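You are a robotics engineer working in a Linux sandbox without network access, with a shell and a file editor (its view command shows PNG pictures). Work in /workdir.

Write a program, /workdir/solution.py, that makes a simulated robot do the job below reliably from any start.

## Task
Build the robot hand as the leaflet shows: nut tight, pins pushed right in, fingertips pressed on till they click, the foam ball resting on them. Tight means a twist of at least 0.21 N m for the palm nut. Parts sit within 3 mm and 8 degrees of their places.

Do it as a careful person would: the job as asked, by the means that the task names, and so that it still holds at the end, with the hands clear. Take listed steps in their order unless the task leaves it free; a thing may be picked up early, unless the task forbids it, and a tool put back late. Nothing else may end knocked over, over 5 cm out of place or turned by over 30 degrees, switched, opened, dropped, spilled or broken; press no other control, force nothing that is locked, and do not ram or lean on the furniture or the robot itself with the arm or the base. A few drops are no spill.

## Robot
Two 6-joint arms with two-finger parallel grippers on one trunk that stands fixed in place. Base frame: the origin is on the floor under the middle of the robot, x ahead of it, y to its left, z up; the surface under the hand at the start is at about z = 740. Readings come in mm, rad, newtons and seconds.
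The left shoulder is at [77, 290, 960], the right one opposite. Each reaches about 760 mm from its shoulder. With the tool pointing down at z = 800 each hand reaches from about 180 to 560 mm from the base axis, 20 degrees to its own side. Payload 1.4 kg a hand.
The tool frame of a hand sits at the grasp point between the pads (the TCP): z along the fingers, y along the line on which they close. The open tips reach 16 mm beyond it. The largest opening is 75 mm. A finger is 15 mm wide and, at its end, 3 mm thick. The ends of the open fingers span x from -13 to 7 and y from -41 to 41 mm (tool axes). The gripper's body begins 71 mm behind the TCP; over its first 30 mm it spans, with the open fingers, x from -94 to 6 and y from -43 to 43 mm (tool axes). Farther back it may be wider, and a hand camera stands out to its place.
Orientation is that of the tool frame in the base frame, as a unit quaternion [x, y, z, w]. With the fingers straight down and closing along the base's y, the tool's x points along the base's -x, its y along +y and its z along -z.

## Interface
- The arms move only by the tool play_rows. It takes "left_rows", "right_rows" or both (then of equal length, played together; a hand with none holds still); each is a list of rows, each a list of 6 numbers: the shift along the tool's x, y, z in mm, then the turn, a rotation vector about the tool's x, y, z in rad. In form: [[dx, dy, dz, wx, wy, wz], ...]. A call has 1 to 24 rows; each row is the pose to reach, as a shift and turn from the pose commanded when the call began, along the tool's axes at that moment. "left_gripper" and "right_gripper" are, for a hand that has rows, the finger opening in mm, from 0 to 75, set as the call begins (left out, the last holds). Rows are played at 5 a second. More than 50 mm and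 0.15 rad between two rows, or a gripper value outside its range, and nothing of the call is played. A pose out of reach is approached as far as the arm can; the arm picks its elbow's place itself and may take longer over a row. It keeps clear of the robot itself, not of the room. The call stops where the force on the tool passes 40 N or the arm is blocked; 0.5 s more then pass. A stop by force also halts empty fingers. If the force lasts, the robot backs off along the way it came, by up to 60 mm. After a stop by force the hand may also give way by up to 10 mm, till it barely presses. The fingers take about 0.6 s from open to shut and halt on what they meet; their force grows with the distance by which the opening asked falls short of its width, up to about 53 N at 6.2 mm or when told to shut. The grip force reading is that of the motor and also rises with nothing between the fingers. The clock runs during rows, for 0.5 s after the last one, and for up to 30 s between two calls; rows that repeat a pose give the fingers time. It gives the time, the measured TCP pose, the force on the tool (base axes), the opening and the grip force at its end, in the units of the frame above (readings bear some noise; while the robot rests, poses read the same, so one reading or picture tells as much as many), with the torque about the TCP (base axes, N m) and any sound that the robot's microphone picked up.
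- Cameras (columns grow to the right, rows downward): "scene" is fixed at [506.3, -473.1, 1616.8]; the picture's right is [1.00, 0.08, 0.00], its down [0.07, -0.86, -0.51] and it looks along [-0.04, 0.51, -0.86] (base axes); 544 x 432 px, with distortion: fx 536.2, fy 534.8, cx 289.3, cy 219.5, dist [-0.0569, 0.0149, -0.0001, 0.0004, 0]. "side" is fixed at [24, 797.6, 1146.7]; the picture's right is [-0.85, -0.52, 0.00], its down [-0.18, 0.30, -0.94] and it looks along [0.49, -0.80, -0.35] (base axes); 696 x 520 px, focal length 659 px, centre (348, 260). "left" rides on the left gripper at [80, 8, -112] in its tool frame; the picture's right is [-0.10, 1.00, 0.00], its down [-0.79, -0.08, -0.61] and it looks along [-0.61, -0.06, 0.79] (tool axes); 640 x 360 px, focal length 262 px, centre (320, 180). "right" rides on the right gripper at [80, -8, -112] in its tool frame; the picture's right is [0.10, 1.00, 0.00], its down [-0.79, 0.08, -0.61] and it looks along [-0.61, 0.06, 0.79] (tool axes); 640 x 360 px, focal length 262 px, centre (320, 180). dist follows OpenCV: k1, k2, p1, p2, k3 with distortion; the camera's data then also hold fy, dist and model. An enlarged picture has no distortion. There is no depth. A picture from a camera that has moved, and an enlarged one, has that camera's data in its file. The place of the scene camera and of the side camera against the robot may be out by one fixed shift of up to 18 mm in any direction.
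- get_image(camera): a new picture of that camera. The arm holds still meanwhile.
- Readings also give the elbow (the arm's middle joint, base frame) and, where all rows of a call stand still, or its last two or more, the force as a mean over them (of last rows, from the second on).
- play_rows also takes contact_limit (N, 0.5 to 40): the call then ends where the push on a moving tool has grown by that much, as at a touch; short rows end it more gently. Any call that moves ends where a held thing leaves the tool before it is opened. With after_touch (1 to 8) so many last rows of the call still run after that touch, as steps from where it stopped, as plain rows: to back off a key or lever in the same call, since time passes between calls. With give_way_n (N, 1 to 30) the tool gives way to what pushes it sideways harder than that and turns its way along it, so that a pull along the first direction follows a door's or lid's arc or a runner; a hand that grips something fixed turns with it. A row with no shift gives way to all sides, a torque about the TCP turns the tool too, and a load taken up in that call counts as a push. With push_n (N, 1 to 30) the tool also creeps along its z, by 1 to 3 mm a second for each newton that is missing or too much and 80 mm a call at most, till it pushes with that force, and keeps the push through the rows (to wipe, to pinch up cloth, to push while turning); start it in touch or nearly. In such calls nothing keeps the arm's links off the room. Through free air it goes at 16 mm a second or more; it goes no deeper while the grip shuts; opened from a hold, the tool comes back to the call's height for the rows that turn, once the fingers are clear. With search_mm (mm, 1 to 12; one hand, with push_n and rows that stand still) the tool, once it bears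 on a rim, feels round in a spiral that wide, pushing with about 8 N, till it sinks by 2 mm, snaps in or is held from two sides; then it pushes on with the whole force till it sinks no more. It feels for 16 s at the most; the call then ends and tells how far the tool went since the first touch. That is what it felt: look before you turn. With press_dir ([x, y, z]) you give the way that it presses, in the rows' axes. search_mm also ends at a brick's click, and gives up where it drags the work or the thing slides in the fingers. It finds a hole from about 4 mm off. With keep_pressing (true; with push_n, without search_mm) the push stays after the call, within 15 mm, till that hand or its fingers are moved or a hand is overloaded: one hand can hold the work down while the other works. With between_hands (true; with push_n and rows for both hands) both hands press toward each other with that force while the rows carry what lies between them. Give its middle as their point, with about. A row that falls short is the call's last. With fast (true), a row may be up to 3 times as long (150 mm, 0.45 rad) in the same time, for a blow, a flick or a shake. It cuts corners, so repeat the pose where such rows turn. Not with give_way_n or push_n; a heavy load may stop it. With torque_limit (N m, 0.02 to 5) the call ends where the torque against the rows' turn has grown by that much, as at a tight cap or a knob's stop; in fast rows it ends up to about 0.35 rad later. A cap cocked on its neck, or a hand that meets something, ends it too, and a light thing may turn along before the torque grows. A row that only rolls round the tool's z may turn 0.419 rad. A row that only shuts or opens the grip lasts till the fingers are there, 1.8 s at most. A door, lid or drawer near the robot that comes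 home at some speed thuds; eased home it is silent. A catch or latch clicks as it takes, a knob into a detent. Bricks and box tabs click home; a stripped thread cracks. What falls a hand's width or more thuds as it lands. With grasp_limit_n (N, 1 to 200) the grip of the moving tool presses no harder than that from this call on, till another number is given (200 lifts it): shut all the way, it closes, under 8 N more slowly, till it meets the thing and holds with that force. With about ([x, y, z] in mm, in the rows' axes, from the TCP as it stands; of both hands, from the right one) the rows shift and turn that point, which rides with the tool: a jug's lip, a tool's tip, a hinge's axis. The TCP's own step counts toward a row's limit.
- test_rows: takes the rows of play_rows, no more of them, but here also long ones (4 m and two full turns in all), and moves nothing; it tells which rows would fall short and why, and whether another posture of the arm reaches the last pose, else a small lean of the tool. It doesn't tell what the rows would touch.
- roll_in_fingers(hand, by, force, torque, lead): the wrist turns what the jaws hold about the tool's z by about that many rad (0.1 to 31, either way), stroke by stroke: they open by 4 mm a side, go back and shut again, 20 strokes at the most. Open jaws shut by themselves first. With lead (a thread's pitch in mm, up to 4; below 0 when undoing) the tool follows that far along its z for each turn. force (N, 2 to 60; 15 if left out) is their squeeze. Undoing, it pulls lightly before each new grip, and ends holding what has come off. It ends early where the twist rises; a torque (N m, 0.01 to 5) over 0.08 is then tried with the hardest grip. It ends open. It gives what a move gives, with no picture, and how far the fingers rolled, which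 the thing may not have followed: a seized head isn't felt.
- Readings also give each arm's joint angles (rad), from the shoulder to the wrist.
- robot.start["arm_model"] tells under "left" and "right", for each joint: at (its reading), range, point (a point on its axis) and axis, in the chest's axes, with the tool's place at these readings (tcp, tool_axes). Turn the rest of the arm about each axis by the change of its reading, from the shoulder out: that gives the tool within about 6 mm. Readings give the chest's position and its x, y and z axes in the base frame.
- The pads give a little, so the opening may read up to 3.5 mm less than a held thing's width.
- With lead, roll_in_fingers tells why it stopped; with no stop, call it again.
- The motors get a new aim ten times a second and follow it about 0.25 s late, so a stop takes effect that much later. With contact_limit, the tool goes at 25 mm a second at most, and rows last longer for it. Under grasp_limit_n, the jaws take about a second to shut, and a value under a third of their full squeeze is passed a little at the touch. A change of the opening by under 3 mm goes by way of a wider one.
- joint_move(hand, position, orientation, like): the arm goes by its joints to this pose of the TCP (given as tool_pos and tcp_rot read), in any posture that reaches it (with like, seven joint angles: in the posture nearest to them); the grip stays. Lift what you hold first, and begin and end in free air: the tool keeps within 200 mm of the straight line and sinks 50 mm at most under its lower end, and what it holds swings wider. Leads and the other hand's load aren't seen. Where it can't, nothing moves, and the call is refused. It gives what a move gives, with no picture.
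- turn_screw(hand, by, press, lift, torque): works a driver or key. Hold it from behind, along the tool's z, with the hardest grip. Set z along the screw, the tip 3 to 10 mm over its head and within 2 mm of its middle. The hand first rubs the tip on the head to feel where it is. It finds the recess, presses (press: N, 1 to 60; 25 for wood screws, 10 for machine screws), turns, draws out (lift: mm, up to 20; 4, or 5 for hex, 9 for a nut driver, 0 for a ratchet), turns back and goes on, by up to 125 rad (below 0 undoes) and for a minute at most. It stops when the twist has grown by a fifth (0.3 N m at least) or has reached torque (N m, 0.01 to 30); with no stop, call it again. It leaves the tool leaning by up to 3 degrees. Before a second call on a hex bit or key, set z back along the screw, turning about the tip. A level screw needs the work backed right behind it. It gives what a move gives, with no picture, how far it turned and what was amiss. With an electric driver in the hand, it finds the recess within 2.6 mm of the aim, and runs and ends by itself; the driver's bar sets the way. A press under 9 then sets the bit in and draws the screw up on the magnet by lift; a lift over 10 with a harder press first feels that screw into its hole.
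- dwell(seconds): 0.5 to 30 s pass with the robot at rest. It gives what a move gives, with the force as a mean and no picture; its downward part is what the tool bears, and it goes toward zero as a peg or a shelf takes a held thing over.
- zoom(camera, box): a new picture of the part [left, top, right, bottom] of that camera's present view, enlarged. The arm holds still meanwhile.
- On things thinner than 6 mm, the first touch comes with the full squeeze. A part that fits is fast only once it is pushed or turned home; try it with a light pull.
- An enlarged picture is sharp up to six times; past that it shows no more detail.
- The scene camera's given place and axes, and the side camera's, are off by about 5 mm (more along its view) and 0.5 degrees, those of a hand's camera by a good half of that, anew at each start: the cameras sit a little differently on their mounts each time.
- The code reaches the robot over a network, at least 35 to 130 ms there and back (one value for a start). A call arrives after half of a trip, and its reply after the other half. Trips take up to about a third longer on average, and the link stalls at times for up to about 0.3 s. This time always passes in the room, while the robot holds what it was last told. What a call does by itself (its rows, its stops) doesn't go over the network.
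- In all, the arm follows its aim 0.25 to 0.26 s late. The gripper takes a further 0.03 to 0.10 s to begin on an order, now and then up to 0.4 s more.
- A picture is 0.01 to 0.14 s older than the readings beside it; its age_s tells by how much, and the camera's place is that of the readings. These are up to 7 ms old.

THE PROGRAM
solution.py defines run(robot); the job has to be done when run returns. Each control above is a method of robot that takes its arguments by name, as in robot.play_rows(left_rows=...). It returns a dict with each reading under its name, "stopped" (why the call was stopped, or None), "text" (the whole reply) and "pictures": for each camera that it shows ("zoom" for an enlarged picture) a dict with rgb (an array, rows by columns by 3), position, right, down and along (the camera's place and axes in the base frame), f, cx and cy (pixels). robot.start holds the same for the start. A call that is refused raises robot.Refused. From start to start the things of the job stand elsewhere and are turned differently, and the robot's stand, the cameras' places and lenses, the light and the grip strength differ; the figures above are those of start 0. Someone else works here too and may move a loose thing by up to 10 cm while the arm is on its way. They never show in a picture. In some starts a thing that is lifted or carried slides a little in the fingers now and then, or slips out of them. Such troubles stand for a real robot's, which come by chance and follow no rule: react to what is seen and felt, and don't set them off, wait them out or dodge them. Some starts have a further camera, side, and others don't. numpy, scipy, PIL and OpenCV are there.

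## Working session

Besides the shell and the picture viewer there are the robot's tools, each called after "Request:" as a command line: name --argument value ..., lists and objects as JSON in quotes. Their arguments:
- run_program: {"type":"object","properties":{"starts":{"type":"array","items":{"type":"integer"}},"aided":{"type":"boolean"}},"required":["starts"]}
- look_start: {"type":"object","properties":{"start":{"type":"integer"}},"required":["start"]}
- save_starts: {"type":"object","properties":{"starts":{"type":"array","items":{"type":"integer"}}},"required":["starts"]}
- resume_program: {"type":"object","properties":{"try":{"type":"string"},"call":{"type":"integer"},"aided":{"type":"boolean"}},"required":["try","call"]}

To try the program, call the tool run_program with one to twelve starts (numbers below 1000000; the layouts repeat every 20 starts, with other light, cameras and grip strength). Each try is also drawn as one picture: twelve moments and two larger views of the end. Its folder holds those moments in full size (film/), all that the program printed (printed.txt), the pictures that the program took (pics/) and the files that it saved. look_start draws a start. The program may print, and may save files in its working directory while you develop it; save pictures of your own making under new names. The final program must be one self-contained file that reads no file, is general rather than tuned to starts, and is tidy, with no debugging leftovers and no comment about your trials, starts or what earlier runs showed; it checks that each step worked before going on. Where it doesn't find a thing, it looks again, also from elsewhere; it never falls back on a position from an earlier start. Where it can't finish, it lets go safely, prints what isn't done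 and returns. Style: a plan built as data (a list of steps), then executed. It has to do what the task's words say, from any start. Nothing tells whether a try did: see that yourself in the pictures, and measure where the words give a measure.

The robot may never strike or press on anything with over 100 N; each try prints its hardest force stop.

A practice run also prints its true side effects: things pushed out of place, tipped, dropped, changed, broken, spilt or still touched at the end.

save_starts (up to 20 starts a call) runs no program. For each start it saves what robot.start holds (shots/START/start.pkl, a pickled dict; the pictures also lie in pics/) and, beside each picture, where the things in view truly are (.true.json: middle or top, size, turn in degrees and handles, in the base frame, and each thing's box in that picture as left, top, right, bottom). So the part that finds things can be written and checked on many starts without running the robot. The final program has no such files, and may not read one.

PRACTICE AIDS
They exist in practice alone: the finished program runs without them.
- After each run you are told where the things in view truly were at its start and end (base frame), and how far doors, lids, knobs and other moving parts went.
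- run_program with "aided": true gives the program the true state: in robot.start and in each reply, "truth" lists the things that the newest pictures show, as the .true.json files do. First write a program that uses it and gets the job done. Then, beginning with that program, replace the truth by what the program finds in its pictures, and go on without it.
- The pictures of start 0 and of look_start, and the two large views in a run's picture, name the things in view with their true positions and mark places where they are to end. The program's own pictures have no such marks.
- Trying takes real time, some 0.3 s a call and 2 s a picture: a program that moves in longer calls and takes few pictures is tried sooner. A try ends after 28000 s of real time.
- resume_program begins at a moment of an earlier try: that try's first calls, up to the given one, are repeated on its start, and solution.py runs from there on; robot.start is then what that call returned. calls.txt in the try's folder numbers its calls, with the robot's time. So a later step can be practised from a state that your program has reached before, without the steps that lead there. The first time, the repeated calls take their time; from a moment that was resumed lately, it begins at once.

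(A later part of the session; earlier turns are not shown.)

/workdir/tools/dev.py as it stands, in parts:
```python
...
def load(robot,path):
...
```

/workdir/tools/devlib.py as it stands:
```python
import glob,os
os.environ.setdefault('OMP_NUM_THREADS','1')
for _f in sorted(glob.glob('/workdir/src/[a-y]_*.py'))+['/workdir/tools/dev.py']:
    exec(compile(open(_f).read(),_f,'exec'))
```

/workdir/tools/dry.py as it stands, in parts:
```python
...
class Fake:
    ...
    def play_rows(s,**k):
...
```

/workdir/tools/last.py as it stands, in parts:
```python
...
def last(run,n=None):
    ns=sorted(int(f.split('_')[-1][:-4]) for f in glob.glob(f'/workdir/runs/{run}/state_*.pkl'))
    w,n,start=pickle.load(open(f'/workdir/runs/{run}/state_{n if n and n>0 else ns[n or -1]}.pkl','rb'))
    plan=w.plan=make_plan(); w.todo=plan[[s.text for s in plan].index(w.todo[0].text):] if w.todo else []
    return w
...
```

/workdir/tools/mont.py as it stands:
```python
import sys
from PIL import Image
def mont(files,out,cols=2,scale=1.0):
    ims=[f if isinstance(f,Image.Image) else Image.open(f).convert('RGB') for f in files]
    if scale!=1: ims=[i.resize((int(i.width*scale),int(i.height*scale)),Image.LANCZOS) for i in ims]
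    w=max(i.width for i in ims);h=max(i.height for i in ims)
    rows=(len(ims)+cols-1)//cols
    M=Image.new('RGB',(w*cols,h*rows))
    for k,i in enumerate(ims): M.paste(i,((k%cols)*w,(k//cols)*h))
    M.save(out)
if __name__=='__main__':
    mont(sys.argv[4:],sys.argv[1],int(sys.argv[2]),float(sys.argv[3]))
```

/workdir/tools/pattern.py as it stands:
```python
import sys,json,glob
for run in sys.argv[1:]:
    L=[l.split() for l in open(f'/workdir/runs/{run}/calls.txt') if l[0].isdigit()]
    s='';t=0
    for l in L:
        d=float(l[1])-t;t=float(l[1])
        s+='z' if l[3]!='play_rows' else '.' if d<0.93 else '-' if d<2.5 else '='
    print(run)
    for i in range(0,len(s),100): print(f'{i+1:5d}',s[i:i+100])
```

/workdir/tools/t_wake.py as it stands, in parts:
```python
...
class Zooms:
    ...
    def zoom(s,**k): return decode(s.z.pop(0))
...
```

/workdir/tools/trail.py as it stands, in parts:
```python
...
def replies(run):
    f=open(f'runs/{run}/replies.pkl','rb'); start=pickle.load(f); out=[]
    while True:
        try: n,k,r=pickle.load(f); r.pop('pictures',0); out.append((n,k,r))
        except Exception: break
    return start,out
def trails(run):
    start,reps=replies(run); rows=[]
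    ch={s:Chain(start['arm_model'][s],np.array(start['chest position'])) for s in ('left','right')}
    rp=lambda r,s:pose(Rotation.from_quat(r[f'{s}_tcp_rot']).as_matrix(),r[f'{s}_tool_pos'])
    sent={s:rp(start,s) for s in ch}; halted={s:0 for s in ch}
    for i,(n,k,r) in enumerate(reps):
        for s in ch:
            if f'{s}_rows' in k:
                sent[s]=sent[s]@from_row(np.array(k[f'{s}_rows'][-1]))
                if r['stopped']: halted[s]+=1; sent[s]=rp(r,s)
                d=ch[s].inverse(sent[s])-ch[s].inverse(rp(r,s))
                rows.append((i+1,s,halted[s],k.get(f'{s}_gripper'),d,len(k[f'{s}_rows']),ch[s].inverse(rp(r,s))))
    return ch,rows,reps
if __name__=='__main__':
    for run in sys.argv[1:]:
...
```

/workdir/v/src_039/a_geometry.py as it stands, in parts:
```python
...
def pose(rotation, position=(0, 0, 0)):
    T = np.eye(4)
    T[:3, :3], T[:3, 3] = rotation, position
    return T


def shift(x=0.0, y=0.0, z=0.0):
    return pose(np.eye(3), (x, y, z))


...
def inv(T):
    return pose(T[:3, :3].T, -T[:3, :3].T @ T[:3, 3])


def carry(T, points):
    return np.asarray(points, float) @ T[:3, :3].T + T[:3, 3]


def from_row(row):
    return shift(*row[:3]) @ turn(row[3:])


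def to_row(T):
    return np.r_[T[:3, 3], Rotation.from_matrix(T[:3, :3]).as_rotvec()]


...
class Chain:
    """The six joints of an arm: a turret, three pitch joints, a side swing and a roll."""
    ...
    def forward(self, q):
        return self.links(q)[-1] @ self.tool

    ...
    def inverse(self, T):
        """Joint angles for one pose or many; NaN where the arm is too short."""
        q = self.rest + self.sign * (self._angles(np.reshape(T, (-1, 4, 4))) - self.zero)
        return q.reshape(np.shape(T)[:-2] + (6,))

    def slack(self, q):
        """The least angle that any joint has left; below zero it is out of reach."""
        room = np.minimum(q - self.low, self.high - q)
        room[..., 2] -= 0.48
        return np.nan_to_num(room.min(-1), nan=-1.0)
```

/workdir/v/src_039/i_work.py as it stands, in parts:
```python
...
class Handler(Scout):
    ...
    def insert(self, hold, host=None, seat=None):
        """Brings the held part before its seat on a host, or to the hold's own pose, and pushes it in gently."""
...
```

```bash
cd /workdir && cat > solution.py <<'E'
import sys; sys.path.insert(0,'/workdir/tools')
from devlib import *
np.set_printoptions(precision=3)
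def run(robot):
    st=pickle.load(open('/workdir/runs/034_start90/replies.pkl','rb'))
    print('arm_model' in robot.start)
    ch=Chain(robot.start.get('arm_model',st['arm_model'])['left'],np.array(robot.start['chest position']))
    rp=lambda r:pose(Rotation.from_quat(r['left_tcp_rot']).as_matrix(),r['left_tool_pos'])
    sent=rp(robot.start); q0=ch.inverse(sent); print(q0)
    def go(dq):
        nonlocal sent
        T=ch.forward(q0+dq); r=robot.play_rows(left_rows=[to_row(inv(sent)@T).tolist()]); sent=T
        print(np.array(dq),ch.inverse(rp(r))-q0,r['left_tool_pos'],r['left_wrist_force'],r['stopped'],[l for l in r['text'].split('\n') if not l.startswith(('left_','right','chest','clock','left j'))])
    go([0,0,0,0,0,0])
    for k in range(1,7): go([0,-0.01*k,0,0,0,0])
    for k in (1,2,3,4,5,6,5,4,3,2,1,0,-1,-2,-3,-4,-5,-6,-3,0): go([0,-0.06,0,0.01*k,0,0])
    for k in (1,2,3,4,3,2,1,0,-1,-2,-3,-4,0): go([0,-0.06,0.01*k,0,0,0])
    for k in range(6,0,-1): go([0,-0.01*k,0,0,0,0])
E
```

```text
(no output)
```

Request:
resume_program --try "039_start210" --call 945

```text
start 210: the program ran to its end; ended at 1487 s after 46 calls; force stops 0; side effects: none; picture: runs/041_start210/film.png
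truly, at the start (base frame, mm): wrist base middle [517.0, 78.0, 787.0], turned 175.0 degrees; palm plate middle [416.0, 318.0, 755.0], turned 11.0 degrees; finger motor middle [302.0, 289.0, 764.0], turned 168.0 degrees; robot finger middle [572.0, -101.0, 795.0], turned -4.0 degrees; knuckle pin middle [330.0, -26.0, 748.0], turned -79.0 degrees; finger motor middle [386.0, 107.0, 764.0], turned 83.0 degrees; robot finger middle [567.0, -161.0, 795.0], turned -4.0 degrees; knuckle pin middle [263.0, 0.0, 748.0], turned -125.0 degrees; finger motor middle [446.0, 213.0, 764.0], turned -8.0 degrees; robot finger middle [562.0, -220.0, 795.0], turned -4.0 degrees; knuckle pin middle [328.0, -109.0, 748.0], turned -66.0 degrees; small foam ball middle [521.0, -309.0, 766.0], turned -105.0 degrees; fingertip middle [455.0, -42.0, 750.0], turned 34.0 degrees; fingertip middle [380.0, -41.0, 750.0], turned -91.0 degrees; fingertip middle [338.0, -184.0, 750.0], turned -160.0 degrees; palm nut middle [322.0, 445.0, 747.0], turned -28.0 degrees
truly, at the end (base frame, mm): wrist base middle [369.0, 55.0, 787.0], turned 124.0 degrees; palm plate middle [369.0, 65.0, 827.0], turned 3.0 degrees; finger motor middle [350.0, 43.0, 794.0], turned -156.0 degrees; robot finger middle [407.0, 36.0, 867.0], turned -27.0 degrees; knuckle pin middle [413.0, 23.0, 833.0], turned -25.0 degrees; finger motor middle [390.0, 45.0, 794.0], turned 85.0 degrees; robot finger middle [366.0, 99.0, 867.0], turned 94.0 degrees; knuckle pin middle [320.0, 34.0, 832.0], turned -148.0 degrees; robot finger middle [334.0, 32.0, 867.0], turned -147.0 degrees; knuckle pin middle [376.0, 108.0, 832.0], turned 93.0 degrees; small foam ball middle [521.0, -309.0, 766.0], turned -105.0 degrees; fingertip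 middle [354.0, 46.0, 915.0], turned 105.0 degrees; fingertip middle [338.0, -184.0, 750.0], turned -160.0 degrees; palm nut middle [369.0, 55.0, 827.0], turned -132.0 degrees; ball rest middle [521.0, -309.0, 744.0], turned -105.0 degrees; finger stand middle [578.0, -161.0, 754.0], turned -94.0 degrees
 -1.7, 0.2] None []
[ 0.   -0.06  0.01  0.    0.    0.  ] [-0.002 -0.057  0.019 -0.009 -0.009 -0.   ] [346.4, -187.0, 794.7] [-0.9, 0.8, 0.2] None []
[ 0.   -0.06  0.02  0.    0.    0.  ] [-0.001 -0.064  0.046 -0.019 -0.007 -0.001] [344.0, -183.6, 790.8] [-0.7, 0.0, -0.5] None []
[ 0.   -0.06  0.03  0.    0.    0.  ] [ 0.001 -0.064  0.048 -0.015 -0.005  0.001] [342.6, -182.7, 790.0] [2.3, -3.1, -0.2] None []
[ 0.   -0.06  0.04  0.    0.    0.  ] [-0.    -0.063  0.062 -0.018 -0.005 -0.001] [341.4, -179.3, 785.4] [-0.2, 0.3, -0.7] None []
[ 0.   -0.06  0.03  0.    0.    0.  ] [-0.    -0.064  0.052 -0.013 -0.007 -0.002] [342.3, -180.9, 788.5] [0.9, -2.5, 0.2] None []
[ 0.   -0.06  0.02  0.    0.    0.  ] [-0.    -0.063  0.029 -0.003 -0.007 -0.001] [344.3, -184.4, 794.5] [1.4, -2.6, -0.2] None []
[ 0.   -0.06  0.01  0.    0.    0.  ] [-0.001 -0.062  0.024 -0.004 -0.007 -0.   ] [345.5, -185.4, 795.3] [0.5, -0.4, 0.5] None []
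[ 0.   -0.06  0.    0.    0.    0.  ] [-0.003 -0.059  0.005  0.002 -0.009 -0.002] [347.6, -188.1, 799.4] [-0.4, 1.6, -0.3] None []
[ 0.   -0.06 -0.01  0.    0.    0.  ] [-0.002 -0.057 -0.008  0.005 -0.008  0.   ] [348.8, -190.6, 802.4] [-0.4, 1.7, -0.1] None []
[ 0.   -0.06 -0.02  0.    0.    0.  ] [-0.002 -0.058 -0.008 -0.004 -0.007  0.001] [350.1, -192.3, 803.2] [0.1, -0.5, 0.9] None []
[ 0.   -0.06 -0.03  0.    0.    0.  ] [ 0.001 -0.057 -0.03   0.002 -0.005  0.002] [351.1, -197.0, 809.4] [2.4, -4.0, 1.1] None []
[ 0.   -0.06 -0.04  0.    0.    0.  ] [-0.001 -0.053 -0.045  0.009 -0.006  0.   ] [352.6, -197.8, 811.1] [-0.5, 2.4, -0.9] None []
[ 0.   -0.06  0.    0.    0.    0.  ] [ 0.002 -0.055 -0.005  0.004 -0.003  0.001] [347.2, -190.3, 800.0] [-1.0, 2.4, 0.7] None []
[ 0.   -0.06  0.    0.    0.    0.  ] [ 0.    -0.056 -0.002  0.002 -0.003 -0.   ] [347.7, -189.8, 799.9] [-0.3, -0.4, 0.1] None []
[ 0.   -0.05  0.    0.    0.    0.  ] [ 0.001 -0.058  0.009 -0.007 -0.003  0.   ] [347.2, -189.4, 798.0] [1.7, -2.6, -0.1] None []
[ 0.   -0.04  0.    0.    0.    0.  ] [-0.002 -0.042  0.003 -0.    -0.007 -0.001] [346.6, -186.7, 790.8] [-0.7, -0.3, 0.5] None []
[ 0.   -0.03  0.    0.    0.    0.  ] [ 0.    -0.04   0.017 -0.013 -0.005  0.   ] [345.2, -186.0, 786.3] [1.8, -1.1, 0.0] None []
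[ 0.   -0.02  0.    0.    0.    0.  ] [-0.002 -0.025  0.004 -0.    -0.008 -0.001] [345.0, -183.8, 781.1] [-0.1, 0.6, 1.0] None []
[ 0.   -0.01  0.    0.    0.    0.  ] [ 0.    -0.021  0.018 -0.014 -0.006 -0.   ] [343.3, -183.4, 776.0] [0.6, -2.3, 0.4] None []
```

```bash
cd /workdir && cat src/[a-y]_*.py > solution.py; head -30 runs/041_start210/printed.txt | cut -c1-150
```

```text
True
[1.036 1.167 0.866 0.725 1.564 0.006]
[0 0 0 0 0 0] [ 0.    -0.     0.003 -0.002 -0.    -0.002] [343.2, -180.7, 768.4] [-0.1, 0.3, 0.8] None []
[ 0.   -0.01  0.    0.    0.    0.  ] [ 0.001 -0.003  0.008 -0.007  0.001 -0.002] [342.8, -181.0, 768.6] [-0.3, 1.0, -0.7] None []
[ 0.   -0.02  0.    0.    0.    0.  ] [-0.001 -0.01   0.007 -0.01  -0.002  0.   ] [344.6, -182.7, 772.7] [0.4, -0.4, -0.4] None []
[ 0.   -0.03  0.    0.    0.    0.  ] [-0.001 -0.025  0.021 -0.017 -0.005 -0.002] [344.5, -183.2, 777.2] [1.6, -3.1, -1.8] None []
[ 0.   -0.04  0.    0.    0.    0.  ] [-0.003 -0.027  0.005 -0.002 -0.006 -0.001] [345.8, -184.1, 782.2] [0.5, -0.9, -0.4] None []
[ 0.   -0.05  0.    0.    0.    0.  ] [-0.002 -0.036  0.001  0.002 -0.005 -0.   ] [346.6, -185.7, 788.4] [0.7, -1.5, -0.5] None []
[ 0.   -0.06  0.    0.    0.    0.  ] [ 0.    -0.045  0.001  0.    -0.001  0.   ] [346.8, -187.6, 792.8] [1.9, -1.7, -0.4] None []
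[ 0.   -0.06  0.    0.01  0.    0.  ] [-0.002 -0.053  0.013  0.003 -0.003 -0.001] [346.3, -184.8, 793.6] [-1.9, 4.0, 0.0] None []
[ 0.   -0.06  0.    0.02  0.    0.  ] [-0.001 -0.053  0.001  0.02  -0.003 -0.001] [345.5, -184.7, 796.1] [0.1, -0.1, -0.1] None []
[ 0.   -0.06  0.    0.03  0.    0.  ] [-0.004 -0.051 -0.006  0.037 -0.008 -0.002] [345.1, -182.2, 796.7] [-2.8, 3.9, -0.6] None []
[ 0.   -0.06  0.    0.04  0.    0.  ] [ 0.    -0.052  0.002  0.039 -0.003 -0.   ] [342.5, -180.7, 794.2] [0.9, 1.3, -0.2] None []
[ 0.   -0.06  0.    0.05  0.    0.  ] [-0.001 -0.054 -0.002  0.051 -0.005 -0.001] [341.9, -179.4, 796.0] [-0.2, 0.5, -0.5] None []
[ 0.   -0.06  0.    0.06  0.    0.  ] [ 0.    -0.057  0.013  0.047 -0.002 -0.001] [340.3, -176.9, 793.3] [0.7, -1.4, 0.7] None []
[ 0.   -0.06  0.    0.05  0.    0.  ] [ 0.001 -0.056  0.01   0.045 -0.006 -0.001] [340.3, -178.5, 793.9] [-1.8, 3.2, -0.4] None []
[ 0.   -0.06  0.    0.04  0.    0.  ] [ 0.    -0.058  0.009  0.034 -0.006 -0.001] [342.2, -181.1, 795.8] [2.7, -3.4, -0.7] None []
[ 0.   -0.06  0.    0.03  0.    0.  ] [ 0.002 -0.056  0.006  0.027 -0.004  0.002] [342.8, -183.5, 796.4] [3.3, -4.5, -0.2] None []
[ 0.   -0.06  0.    0.02  0.    0.  ] [ 0.    -0.057  0.006  0.017 -0.006  0.   ] [344.6, -185.2, 797.0] [1.7, -4.2, -0.2] None []
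[ 0.   -0.06  0.    0.01  0.    0.  ] [-0.003 -0.057  0.011  0.007 -0.007 -0.001] [346.4, -185.1, 796.0] [1.5, -2.9, 0.1] None []
[ 0.   -0.06  0.    0.    0.    0.  ] [-0.001 -0.061  0.024 -0.015 -0.006  0.   ] [347.1, -187.5, 795.9] [-0.1, -0.6, -0.1] None []
[ 0.   -0.06  0.   -0.01  0.    0.  ] [-0.002 -0.058  0.003 -0.006 -0.006 -0.001] [348.6, -190.0, 799.6] [-2.7, 3.8, 0.4] None []
[ 0.   -0.06  0.   -0.02  0.    0.  ] [-0.001 -0.06   0.004 -0.016 -0.006  0.001] [349.4, -192.6, 801.3] [1.0, -1.5, 0.3] None []
[ 0.   -0.06  0.   -0.03  0.    0.  ] [-0.002 -0.057  0.002 -0.029 -0.007  0.001] [351.8, -194.7, 801.2] [0.8, -1.0, 0.2] None []
[ 0.   -0.06  0.   -0.04  0.    0.  ] [-0.002 -0.058  0.006 -0.041 -0.009 -0.001] [352.0, -196.6, 801.1] [1.8, -3.4, -0.8] None []
[ 0.   -0.06  0.   -0.05  0.    0.  ] [-0.002 -0.052 -0.005 -0.034 -0.007  0.001] [352.5, -197.0, 801.3] [-1.2, 0.3, -0.1] None []
[ 0.   -0.06  0.   -0.06  0.    0.  ] [-0.002 -0.057  0.003 -0.058 -0.007  0.   ] [354.8, -200.7, 803.1] [1.7, -2.7, -0.3] None []
[ 0.   -0.06  0.   -0.03  0.    0.  ] [-0.002 -0.058  0.011 -0.038 -0.006  0.001] [351.6, -194.8, 799.8] [0.1, -0.7, -0.2] None []
[ 0.   -0.06  0.    0.    0.    0.  ] [-0.001 -0.057  0.014 -0.016 -0.004  0.002] [348.3, -189.4, 796.7] [-0.5, -1.7, 0.2] None []
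[ 0.   -0.06  0.01  0.    0.    0.  ] [-0.002 -0.057  0.019 -0.009 -0.009 -0.   ] [346.4, -187.0, 794.7] [-0.9, 0.8, 0.2] None []
```

```bash
cd /workdir && cat > tools/mismatch.py <<'E'
import sys; sys.path.insert(0,'/workdir/tools')
from trail import *
import devlib, __main__
np.set_printoptions(precision=1)
def segments(run):
    start,reps=replies(run)
    rp=lambda r,s:pose(Rotation.from_quat(r[f'{s}_tcp_rot']).as_matrix(),r[f'{s}_tool_pos'])
    out={}
    for s in ('left','right'):
        sent=rp(start,s); segs=[[(0,sent,sent)]]
        for i,(n,k,r) in enumerate(reps):
            if f'{s}_rows' in k:
                sent=sent@from_row(np.array(k[f'{s}_rows'][-1]))
                if r['stopped'] or 'out of reach' in r['text']: sent=rp(r,s); segs.append([])
                segs[-1].append((i+1,sent,rp(r,s)))
        out[s]=segs
    return out
def fitM(seg):
    c=shift(350,0,850)
    f=lambda x:np.ravel([to_row(inv(R)@c@from_row(x)@inv(c)@S)/np.repeat([2,.008],3) for _,S,R in seg])
    r=least_squares(f,np.zeros(6),loss='soft_l1',x_scale=np.repeat([2,.008],3))
    return c@from_row(r.x)@inv(c), np.median(np.abs(r.fun.reshape(-1,6)),0)*np.repeat([2,8],3)
if __name__=='__main__':
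  for run in sys.argv[1:]:
    segs=segments(run); states={int(f.split('_')[-1][:-4]):f for f in glob.glob(f'runs/{run}/state_*.pkl')}
    for k,s in enumerate(('left','right')):
        for j,seg in enumerate(segs[s]):
            end=segs[s][j+1][0][0] if j+1<len(segs[s]) else 9999
            ns=[n for n in states if seg[0][0]<n<end]
            if len(seg)<40 or not ns: continue
            M,res=fitM(seg[::max(1,len(seg)//60)]); n=max(ns)
            w=pickle.load(open(states[n],'rb'))[0]; S=[x for x in seg if x[0]<=n][-1][1]
            E=M@S@inv(w.arms[k].sent); c=shift(400,0,750); e=to_row(inv(c)@E@c)
            far=max(np.linalg.norm(carry(E,p)-p) for p in ((340,-184*(1-2*k),750),(400,500*(1-2*k),750),(600,200*(1-2*k),750)))
            print(run,s[0],j,len(seg),'mm',e[:3],'mrad',e[3:]*1000,f'far {far:.1f}','resid',res)
E
python3 tools/mismatch.py $(ls runs | grep -E '^(034)') 029_start5{5,7,8}
```

```text
034_start121 l 0 318 mm [1.2 0.6 1. ] mrad [-1.3 -2.1  1.5] far 1.9 resid [1.  0.9 1.3 2.6 3.2 3.4]
034_start121 r 0 249 mm [ 0.4 -0.   1. ] mrad [ 0.4 -2.1  1. ] far 1.5 resid [0.8 1.1 1.6 3.1 3.4 2.9]
034_start121 r 1 326 mm [0.1 0.8 0.6] mrad [ 1.1 -1.5  9.7] far 5.1 resid [1.1 0.7 1.6 2.9 3.3 2.6]
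034_start60 l 0 241 mm [0.1 0.8 0.5] mrad [-1.2  0.9  0.8] far 1.1 resid [1.  1.  1.4 2.9 3.3 2.9]
034_start60 l 1 209 mm [-0.  -0.6  0.4] mrad [-0.6 -1.2  6.4] far 3.3 resid [0.9 0.8 1.8 3.3 3.5 2.7]
034_start60 r 0 350 mm [ 0.6 -0.2 -0.9] mrad [-1.   0.8 -0.7] far 1.3 resid [1.5 0.6 1.9 3.7 3.9 2.8]
034_start72 l 0 294 mm [ 0.2  0.1 -0.1] mrad [ 0.6 -0.5 -0.7] far 0.6 resid [0.7 0.6 1.7 4.2 3.5 2.4]
034_start72 l 1 248 mm [ 1.  -1.7  1.1] mrad [-3.  -1.6  8.6] far 3.8 resid [1.1 0.7 1.7 4.3 3.6 3.8]
034_start72 r 0 257 mm [-0.1  0.8  1.5] mrad [ 1.2 -2.4  2.1] far 2.2 resid [0.8 0.7 2.  3.2 4.5 3.3]
034_start77 l 0 282 mm [-1.  -0.2 -0.2] mrad [ 0.4  0.6 -0.7] far 1.2 resid [0.8 0.8 2.  3.4 3.8 3.5]
034_start77 l 1 84 mm [-0.5 -0.1  0.5] mrad [ 1.  -0.2 11.5] far 6.3 resid [0.8 0.6 1.3 3.1 4.  2.4]
034_start77 r 0 409 mm [2.1 0.2 1.7] mrad [ 1.2 -2.  -1.5] far 3.0 resid [0.8 0.7 2.2 2.9 4.4 2.3]
034_start82 l 0 248 mm [0.5 0.1 1. ] mrad [-1.1 -0.3  2. ] far 1.4 resid [0.7 0.7 1.6 3.7 3.  2.7]
034_start82 l 1 169 mm [ 0.4 -0.6  0.2] mrad [-1.1 -0.1  8.6] far 4.0 resid [0.9 0.6 1.9 2.5 3.9 2.8]
034_start82 r 0 418 mm [1.1 0.4 3. ] mrad [ 0.1 -6.3  4. ] far 4.8 resid [1.1 0.7 2.4 3.4 4.5 2.9]
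034_start83 l 0 241 mm [0.5 0.5 0.4] mrad [0.1 0.3 0.8] far 0.8 resid [0.9 0.7 1.7 2.8 5.4 1.8]
034_start83 l 1 100 mm [-0.8 -0.2  0.2] mrad [ 0.7 -1.9  8.8] far 5.2 resid [0.7 0.7 1.2 4.3 3.3 2.7]
034_start83 r 0 548 mm [ 1.3 -0.   0. ] mrad [ 1.2  1.1 -1.7] far 1.6 resid [1.2 0.9 2.2 3.6 4.9 2. ]
034_start85 l 0 271 mm [-0.1  0.3 -0.4] mrad [ 0.9 -0.8  0.2] far 0.7 resid [0.9 1.  1.6 3.  4.2 3.6]
034_start85 l 1 162 mm [-0.9 -0.3 -0.4] mrad [-2.3  2.   6.3] far 4.4 resid [0.6 0.8 2.2 3.5 3.1 2.6]
034_start85 r 0 369 mm [-0.4  0.8  1.2] mrad [2.2 0.3 0.1] far 1.9 resid [0.9 0.7 2.3 4.2 4.6 2.6]
034_start86 l 1 251 mm [-1.6  1.  -1.4] mrad [ 3.1  6.1 -3.2] far 2.9 resid [1.2 0.9 1.6 4.  3.8 2.5]
034_start86 l 2 325 mm [ 2.6 -0.6  0.2] mrad [-0.4 -2.8 13.8] far 5.3 resid [1.1 0.6 1.9 3.5 3.7 2.7]
034_start86 r 0 192 mm [-3.1  3.   2.7] mrad [8.5 0.7 3.9] far 6.4 resid [1.7 0.9 1.9 2.7 4.6 2.8]
034_start87 l 1 316 mm [ 0.2  0.1 -0.1] mrad [-1.2 -3.4 -0.6] far 0.9 resid [1.  0.9 1.6 4.4 2.5 2.9]
034_start87 l 2 181 mm [ 2.7 -0.4  0.4] mrad [ 1.4 -0.4  9.2] far 4.5 resid [0.8 0.7 1.2 2.9 2.8 3.3]
034_start87 l 3 100 mm [ 2.5 -1.2  3.4] mrad [-6.6 -7.   1.3] far 5.1 resid [1.  0.8 2.  3.6 4.7 3.6]
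034_start87 l 4 119 mm [-0.4 -1.6  1.7] mrad [-3.  -0.6 -4.2] far 2.8 resid [1.1 0.6 1.6 2.8 4.5 2.3]
034_start87 r 0 57 mm [0.9 0.2 0.6] mrad [ 1.6 -0.8 -0.4] far 1.3 resid [0.5 0.8 1.9 3.6 3.  3.1]
034_start90 l 0 303 mm [ 0.3 -0.2  1.2] mrad [-1.3  0.8  0.6] far 1.5 resid [0.6 0.6 1.4 3.6 3.6 2.7]
034_start90 l 1 205 mm [ 0.9 -1.3  0.8] mrad [-3.2 -1.  15.3] far 6.9 resid [0.8 0.9 2.  4.6 3.  3. ]
034_start90 r 0 262 mm [-3.2  1.1 -0.5] mrad [0.3 1.4 3.3] far 3.9 resid [1.5 1.1 2.2 3.  3.8 3.1]
029_start55 l 0 86 mm [ 0.3 -0.3  1.2] mrad [-2.  -1.4 -0.3] far 1.5 resid [0.7 0.6 1.3 3.  4.1 2.6]
029_start55 l 1 179 mm [-1.4  1.  -1.7] mrad [-0.9  6.4  0.2] far 3.6 resid [0.8 0.9 1.7 4.3 3.9 2.6]
029_start55 r 0 156 mm [0.5 0.4 0.1] mrad [1.1 0.3 0.2] far 0.8 resid [0.9 0.9 1.9 3.  3.8 2.8]
029_start57 l 0 336 mm [0.4 0.4 0.8] mrad [ 1.6 -1.4  0.6] far 1.6 resid [1.  0.7 1.7 3.6 4.9 2.5]
029_start57 l 1 123 mm [-0.4 -0.6  1.7] mrad [ 0.1 -4.4  9.4] far 5.4 resid [1.  0.6 1.7 4.1 3.8 3.4]
029_start57 r 0 333 mm [ 1.  -0.7  0.1] mrad [-1.8 -3.2  1.8] far 2.3 resid [1.3 1.  2.  3.  5.8 2.7]
029_start57 r 1 47 mm [-0.7  0.8 -1.9] mrad [ 0.7  4.  -2.3] far 3.1 resid [1.  0.7 1.2 2.7 3.7 3.3]
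029_start58 l 0 320 mm [0.5 0.4 0.4] mrad [ 1.2 -0.6  0.2] far 1.2 resid [0.7 0.7 1.8 3.1 3.3 2.6]
029_start58 l 1 297 mm [-0.3 -0.4  1.1] mrad [-0.8  0.1  7.6] far 4.2 resid [0.9 0.6 1.9 4.  4.  2.6]
029_start58 r 0 329 mm [-0.8  1.1  0.5] mrad [2.9 2.1 1.9] far 1.9 resid [1.  0.9 1.8 3.3 4.4 2.7]
```

```bash
cd /workdir && python3 tools/pattern.py 039_start219; cat runs/039_start219/printed.txt | cut -c1-200 | head -20; ls runs/039_start219/pics | grep png | sort -n | awk -F_ '$1>640 && $1<960 {printf "%s ",$1}'
```

```text
039_start219
    1 .z-z-z.z.z-z==zzzzzzzzz=-.z=.z=.z=.z=.z=.z===-.z=.z=.z=.z=.z=.z==.==.z-.z...--=.z-.-----=.z-.z-.--=.
  101 z-..----==.==.z-.z-...---=.z-..----==.=.z-z-..-=.z-..--.---.z=.z=.z=.z=.z=.z===..z=.z=.z=.z=.z=.z==-
  201 ==.z-.z-...---=..zz-.zz-...-.-.-z-.-=-.z==.z-z-...---=.zz-.zz-...-.-.-z---=..z-=.z-.z-.----=.zz-zz-.
  301 .----.z-.-=-.z--.z-.z----=.zz--..zz-...----.z---=..z==.z-.z-...---.=.zz-.zz-...---z-.-=-.z-=.z-.z-=.
  401 .-==.-==.==..==-==.-==.==..==-==.-==.==..==..==.-==.==.-==.==.-==.=-..-.-.---.-=..z==.z--z-...---=.z
  501 z-.zz-...--=-.z-.-=..z-=.z-z-.---=.zz-.zz-...-.==-.z-.-=..z-=.z-z-....--=.zz-.-zz-...-.=.-z---=-.z=-
  601 ==.z-.z-.---==.zz-..zz-...--=-.z-.-=-.z==.==.z-.z-....--=.z-.--.-==.z-.z-...---==-.zzzz==.z-z-..---=
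  701 .z-..----==.z-z-...---=.zz-.zz-..-.-.-.-z---=..z=.z-.z-.=---==.z-.z---.==.z-.----==.z-.z-....---.zz-
  801 ..zz-...--=-=-zz-..zz-..-.-.---z-.-==-.z=.z-.z-=-.--=.z-.z-...=---=.z-z-...---.=.zz-..zz-..---.---z-
  901 .-=-.z==.z-z-.=---==.z-.z-..--=.zz-zz-..-.=-.----=.z-..z-...--=.zz-...zz-.--..-.-=.z-.z-.---=.zz-.zz
 1001 -..--=-=-zz-.zz-...--=.-.-.-=..z-.z..----==.zz-.zz-.-..z---=..z=
put the first pin on the palm plate: the left arm stopped in row 10 (left hand): the held thing left the tool; the commanded pose is now the measured one
put the third pin on the palm plate: the jaws missed the pin
The hand is built.
647 653 656 665 666 670 671 682 689 696 699 709 720 723 735 736 737 738 742 744 754 765 767 777 778 781 782 793 801 804 807 817 820 829 839 842 852 853 857 858 869 870 874 875 887 895 898 901 910 913 925 927 938 939 943 944 955 
```

```bash
cd /workdir && P=runs/039_start219/pics; python3 tools/mont.py /tmp/o.png 2 0.8 $P/{898,901,910,913,925,927}_zoom.png
```

```text
(no output)
```

View /tmp/o.png

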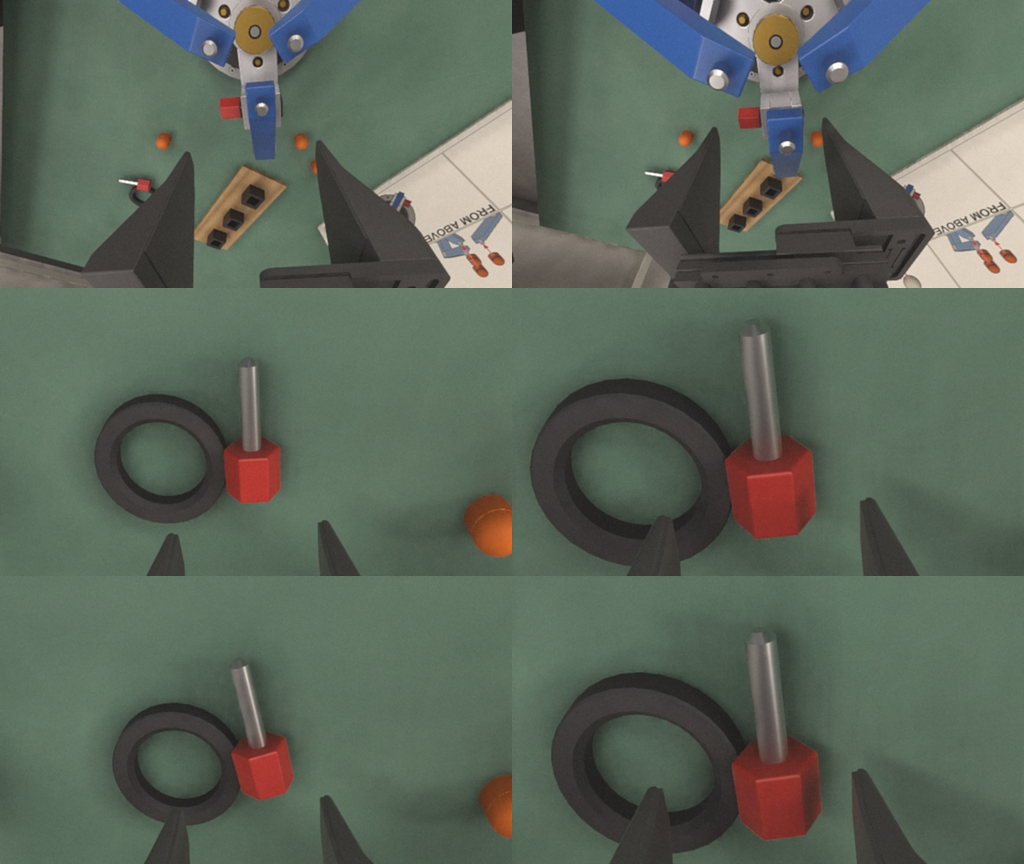

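```bash
cd /workdir && cat > solution.py <<'E'
def run(robot):
    def show(r): print(r['clock'],r['left_grip_width'],r['left_gripper_force'],r['stopped'],r.get('heard'))
    def tips(): print([(t['centre'],t['tilt']) for t in robot.get_image(camera='scene')['truth'] if t['name']=='fingertip'])
    Z=[[0]*6]
    show(robot.play_rows(left_rows=Z,left_gripper=0,grasp_limit_n=7)); 
    show(robot.play_rows(left_rows=Z)); tips(); robot.zoom(camera='left',box=[200,90,440,225])
    show(robot.play_rows(left_rows=Z,left_gripper=0,grasp_limit_n=200)); 
    show(robot.play_rows(left_rows=Z)); tips(); robot.zoom(camera='left',box=[200,90,440,225])
E
```

```text
(no output)
```

Request:
resume_program --try "039_start210" --call 945 --aided true

```text
start 210: the program ran to its end; ended at 1454 s after 8 calls; force stops 0; side effects: bh tip is still touched; picture: runs/042_start210/film.png
truly, at the start (base frame, mm): wrist base middle [517.0, 78.0, 787.0], turned 175.0 degrees; palm plate middle [416.0, 318.0, 755.0], turned 11.0 degrees; finger motor middle [302.0, 289.0, 764.0], turned 168.0 degrees; robot finger middle [572.0, -101.0, 795.0], turned -4.0 degrees; knuckle pin middle [330.0, -26.0, 748.0], turned -79.0 degrees; finger motor middle [386.0, 107.0, 764.0], turned 83.0 degrees; robot finger middle [567.0, -161.0, 795.0], turned -4.0 degrees; knuckle pin middle [263.0, 0.0, 748.0], turned -125.0 degrees; finger motor middle [446.0, 213.0, 764.0], turned -8.0 degrees; robot finger middle [562.0, -220.0, 795.0], turned -4.0 degrees; knuckle pin middle [328.0, -109.0, 748.0], turned -66.0 degrees; small foam ball middle [521.0, -309.0, 766.0], turned -105.0 degrees; fingertip middle [455.0, -42.0, 750.0], turned 34.0 degrees; fingertip middle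 [380.0, -41.0, 750.0], turned -91.0 degrees; fingertip middle [338.0, -184.0, 750.0], turned -160.0 degrees; palm nut middle [322.0, 445.0, 747.0], turned -28.0 degrees
truly, at the end (base frame, mm): wrist base middle [369.0, 55.0, 787.0], turned 124.0 degrees; palm plate middle [369.0, 65.0, 827.0], turned 3.0 degrees; finger motor middle [350.0, 43.0, 794.0], turned -156.0 degrees; robot finger middle [407.0, 36.0, 867.0], turned -27.0 degrees; knuckle pin middle [413.0, 23.0, 833.0], turned -25.0 degrees; finger motor middle [390.0, 45.0, 794.0], turned 85.0 degrees; robot finger middle [366.0, 99.0, 867.0], turned 94.0 degrees; knuckle pin middle [320.0, 34.0, 832.0], turned -148.0 degrees; robot finger middle [334.0, 32.0, 867.0], turned -147.0 degrees; knuckle pin middle [376.0, 108.0, 832.0], turned 93.0 degrees; small foam ball middle [521.0, -309.0, 766.0], turned -105.0 degrees; fingertip middle [354.0, 46.0, 915.0], turned 105.0 degrees; fingertip middle [338.0, -184.0, 751.0], turned -162.0 degrees; palm nut middle [369.0, 55.0, 827.0], turned -132.0 degrees; ball rest middle [521.0, -309.0, 744.0], turned -105.0 degrees; finger stand middle [578.0, -161.0, 754.0], turned -94.0 degrees
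1450.7 15.1 7.9 None None
1451.5 15.1 6.4 None None
[([354.0, 46.0, 915.0], 2), ([338.0, -184.0, 751.0], 0)]
1453.1 14.5 52.3 None None
1453.9 14.5 52.4 None None
[([354.0, 46.0, 915.0], 2), ([338.0, -184.0, 751.0], 0)]
```

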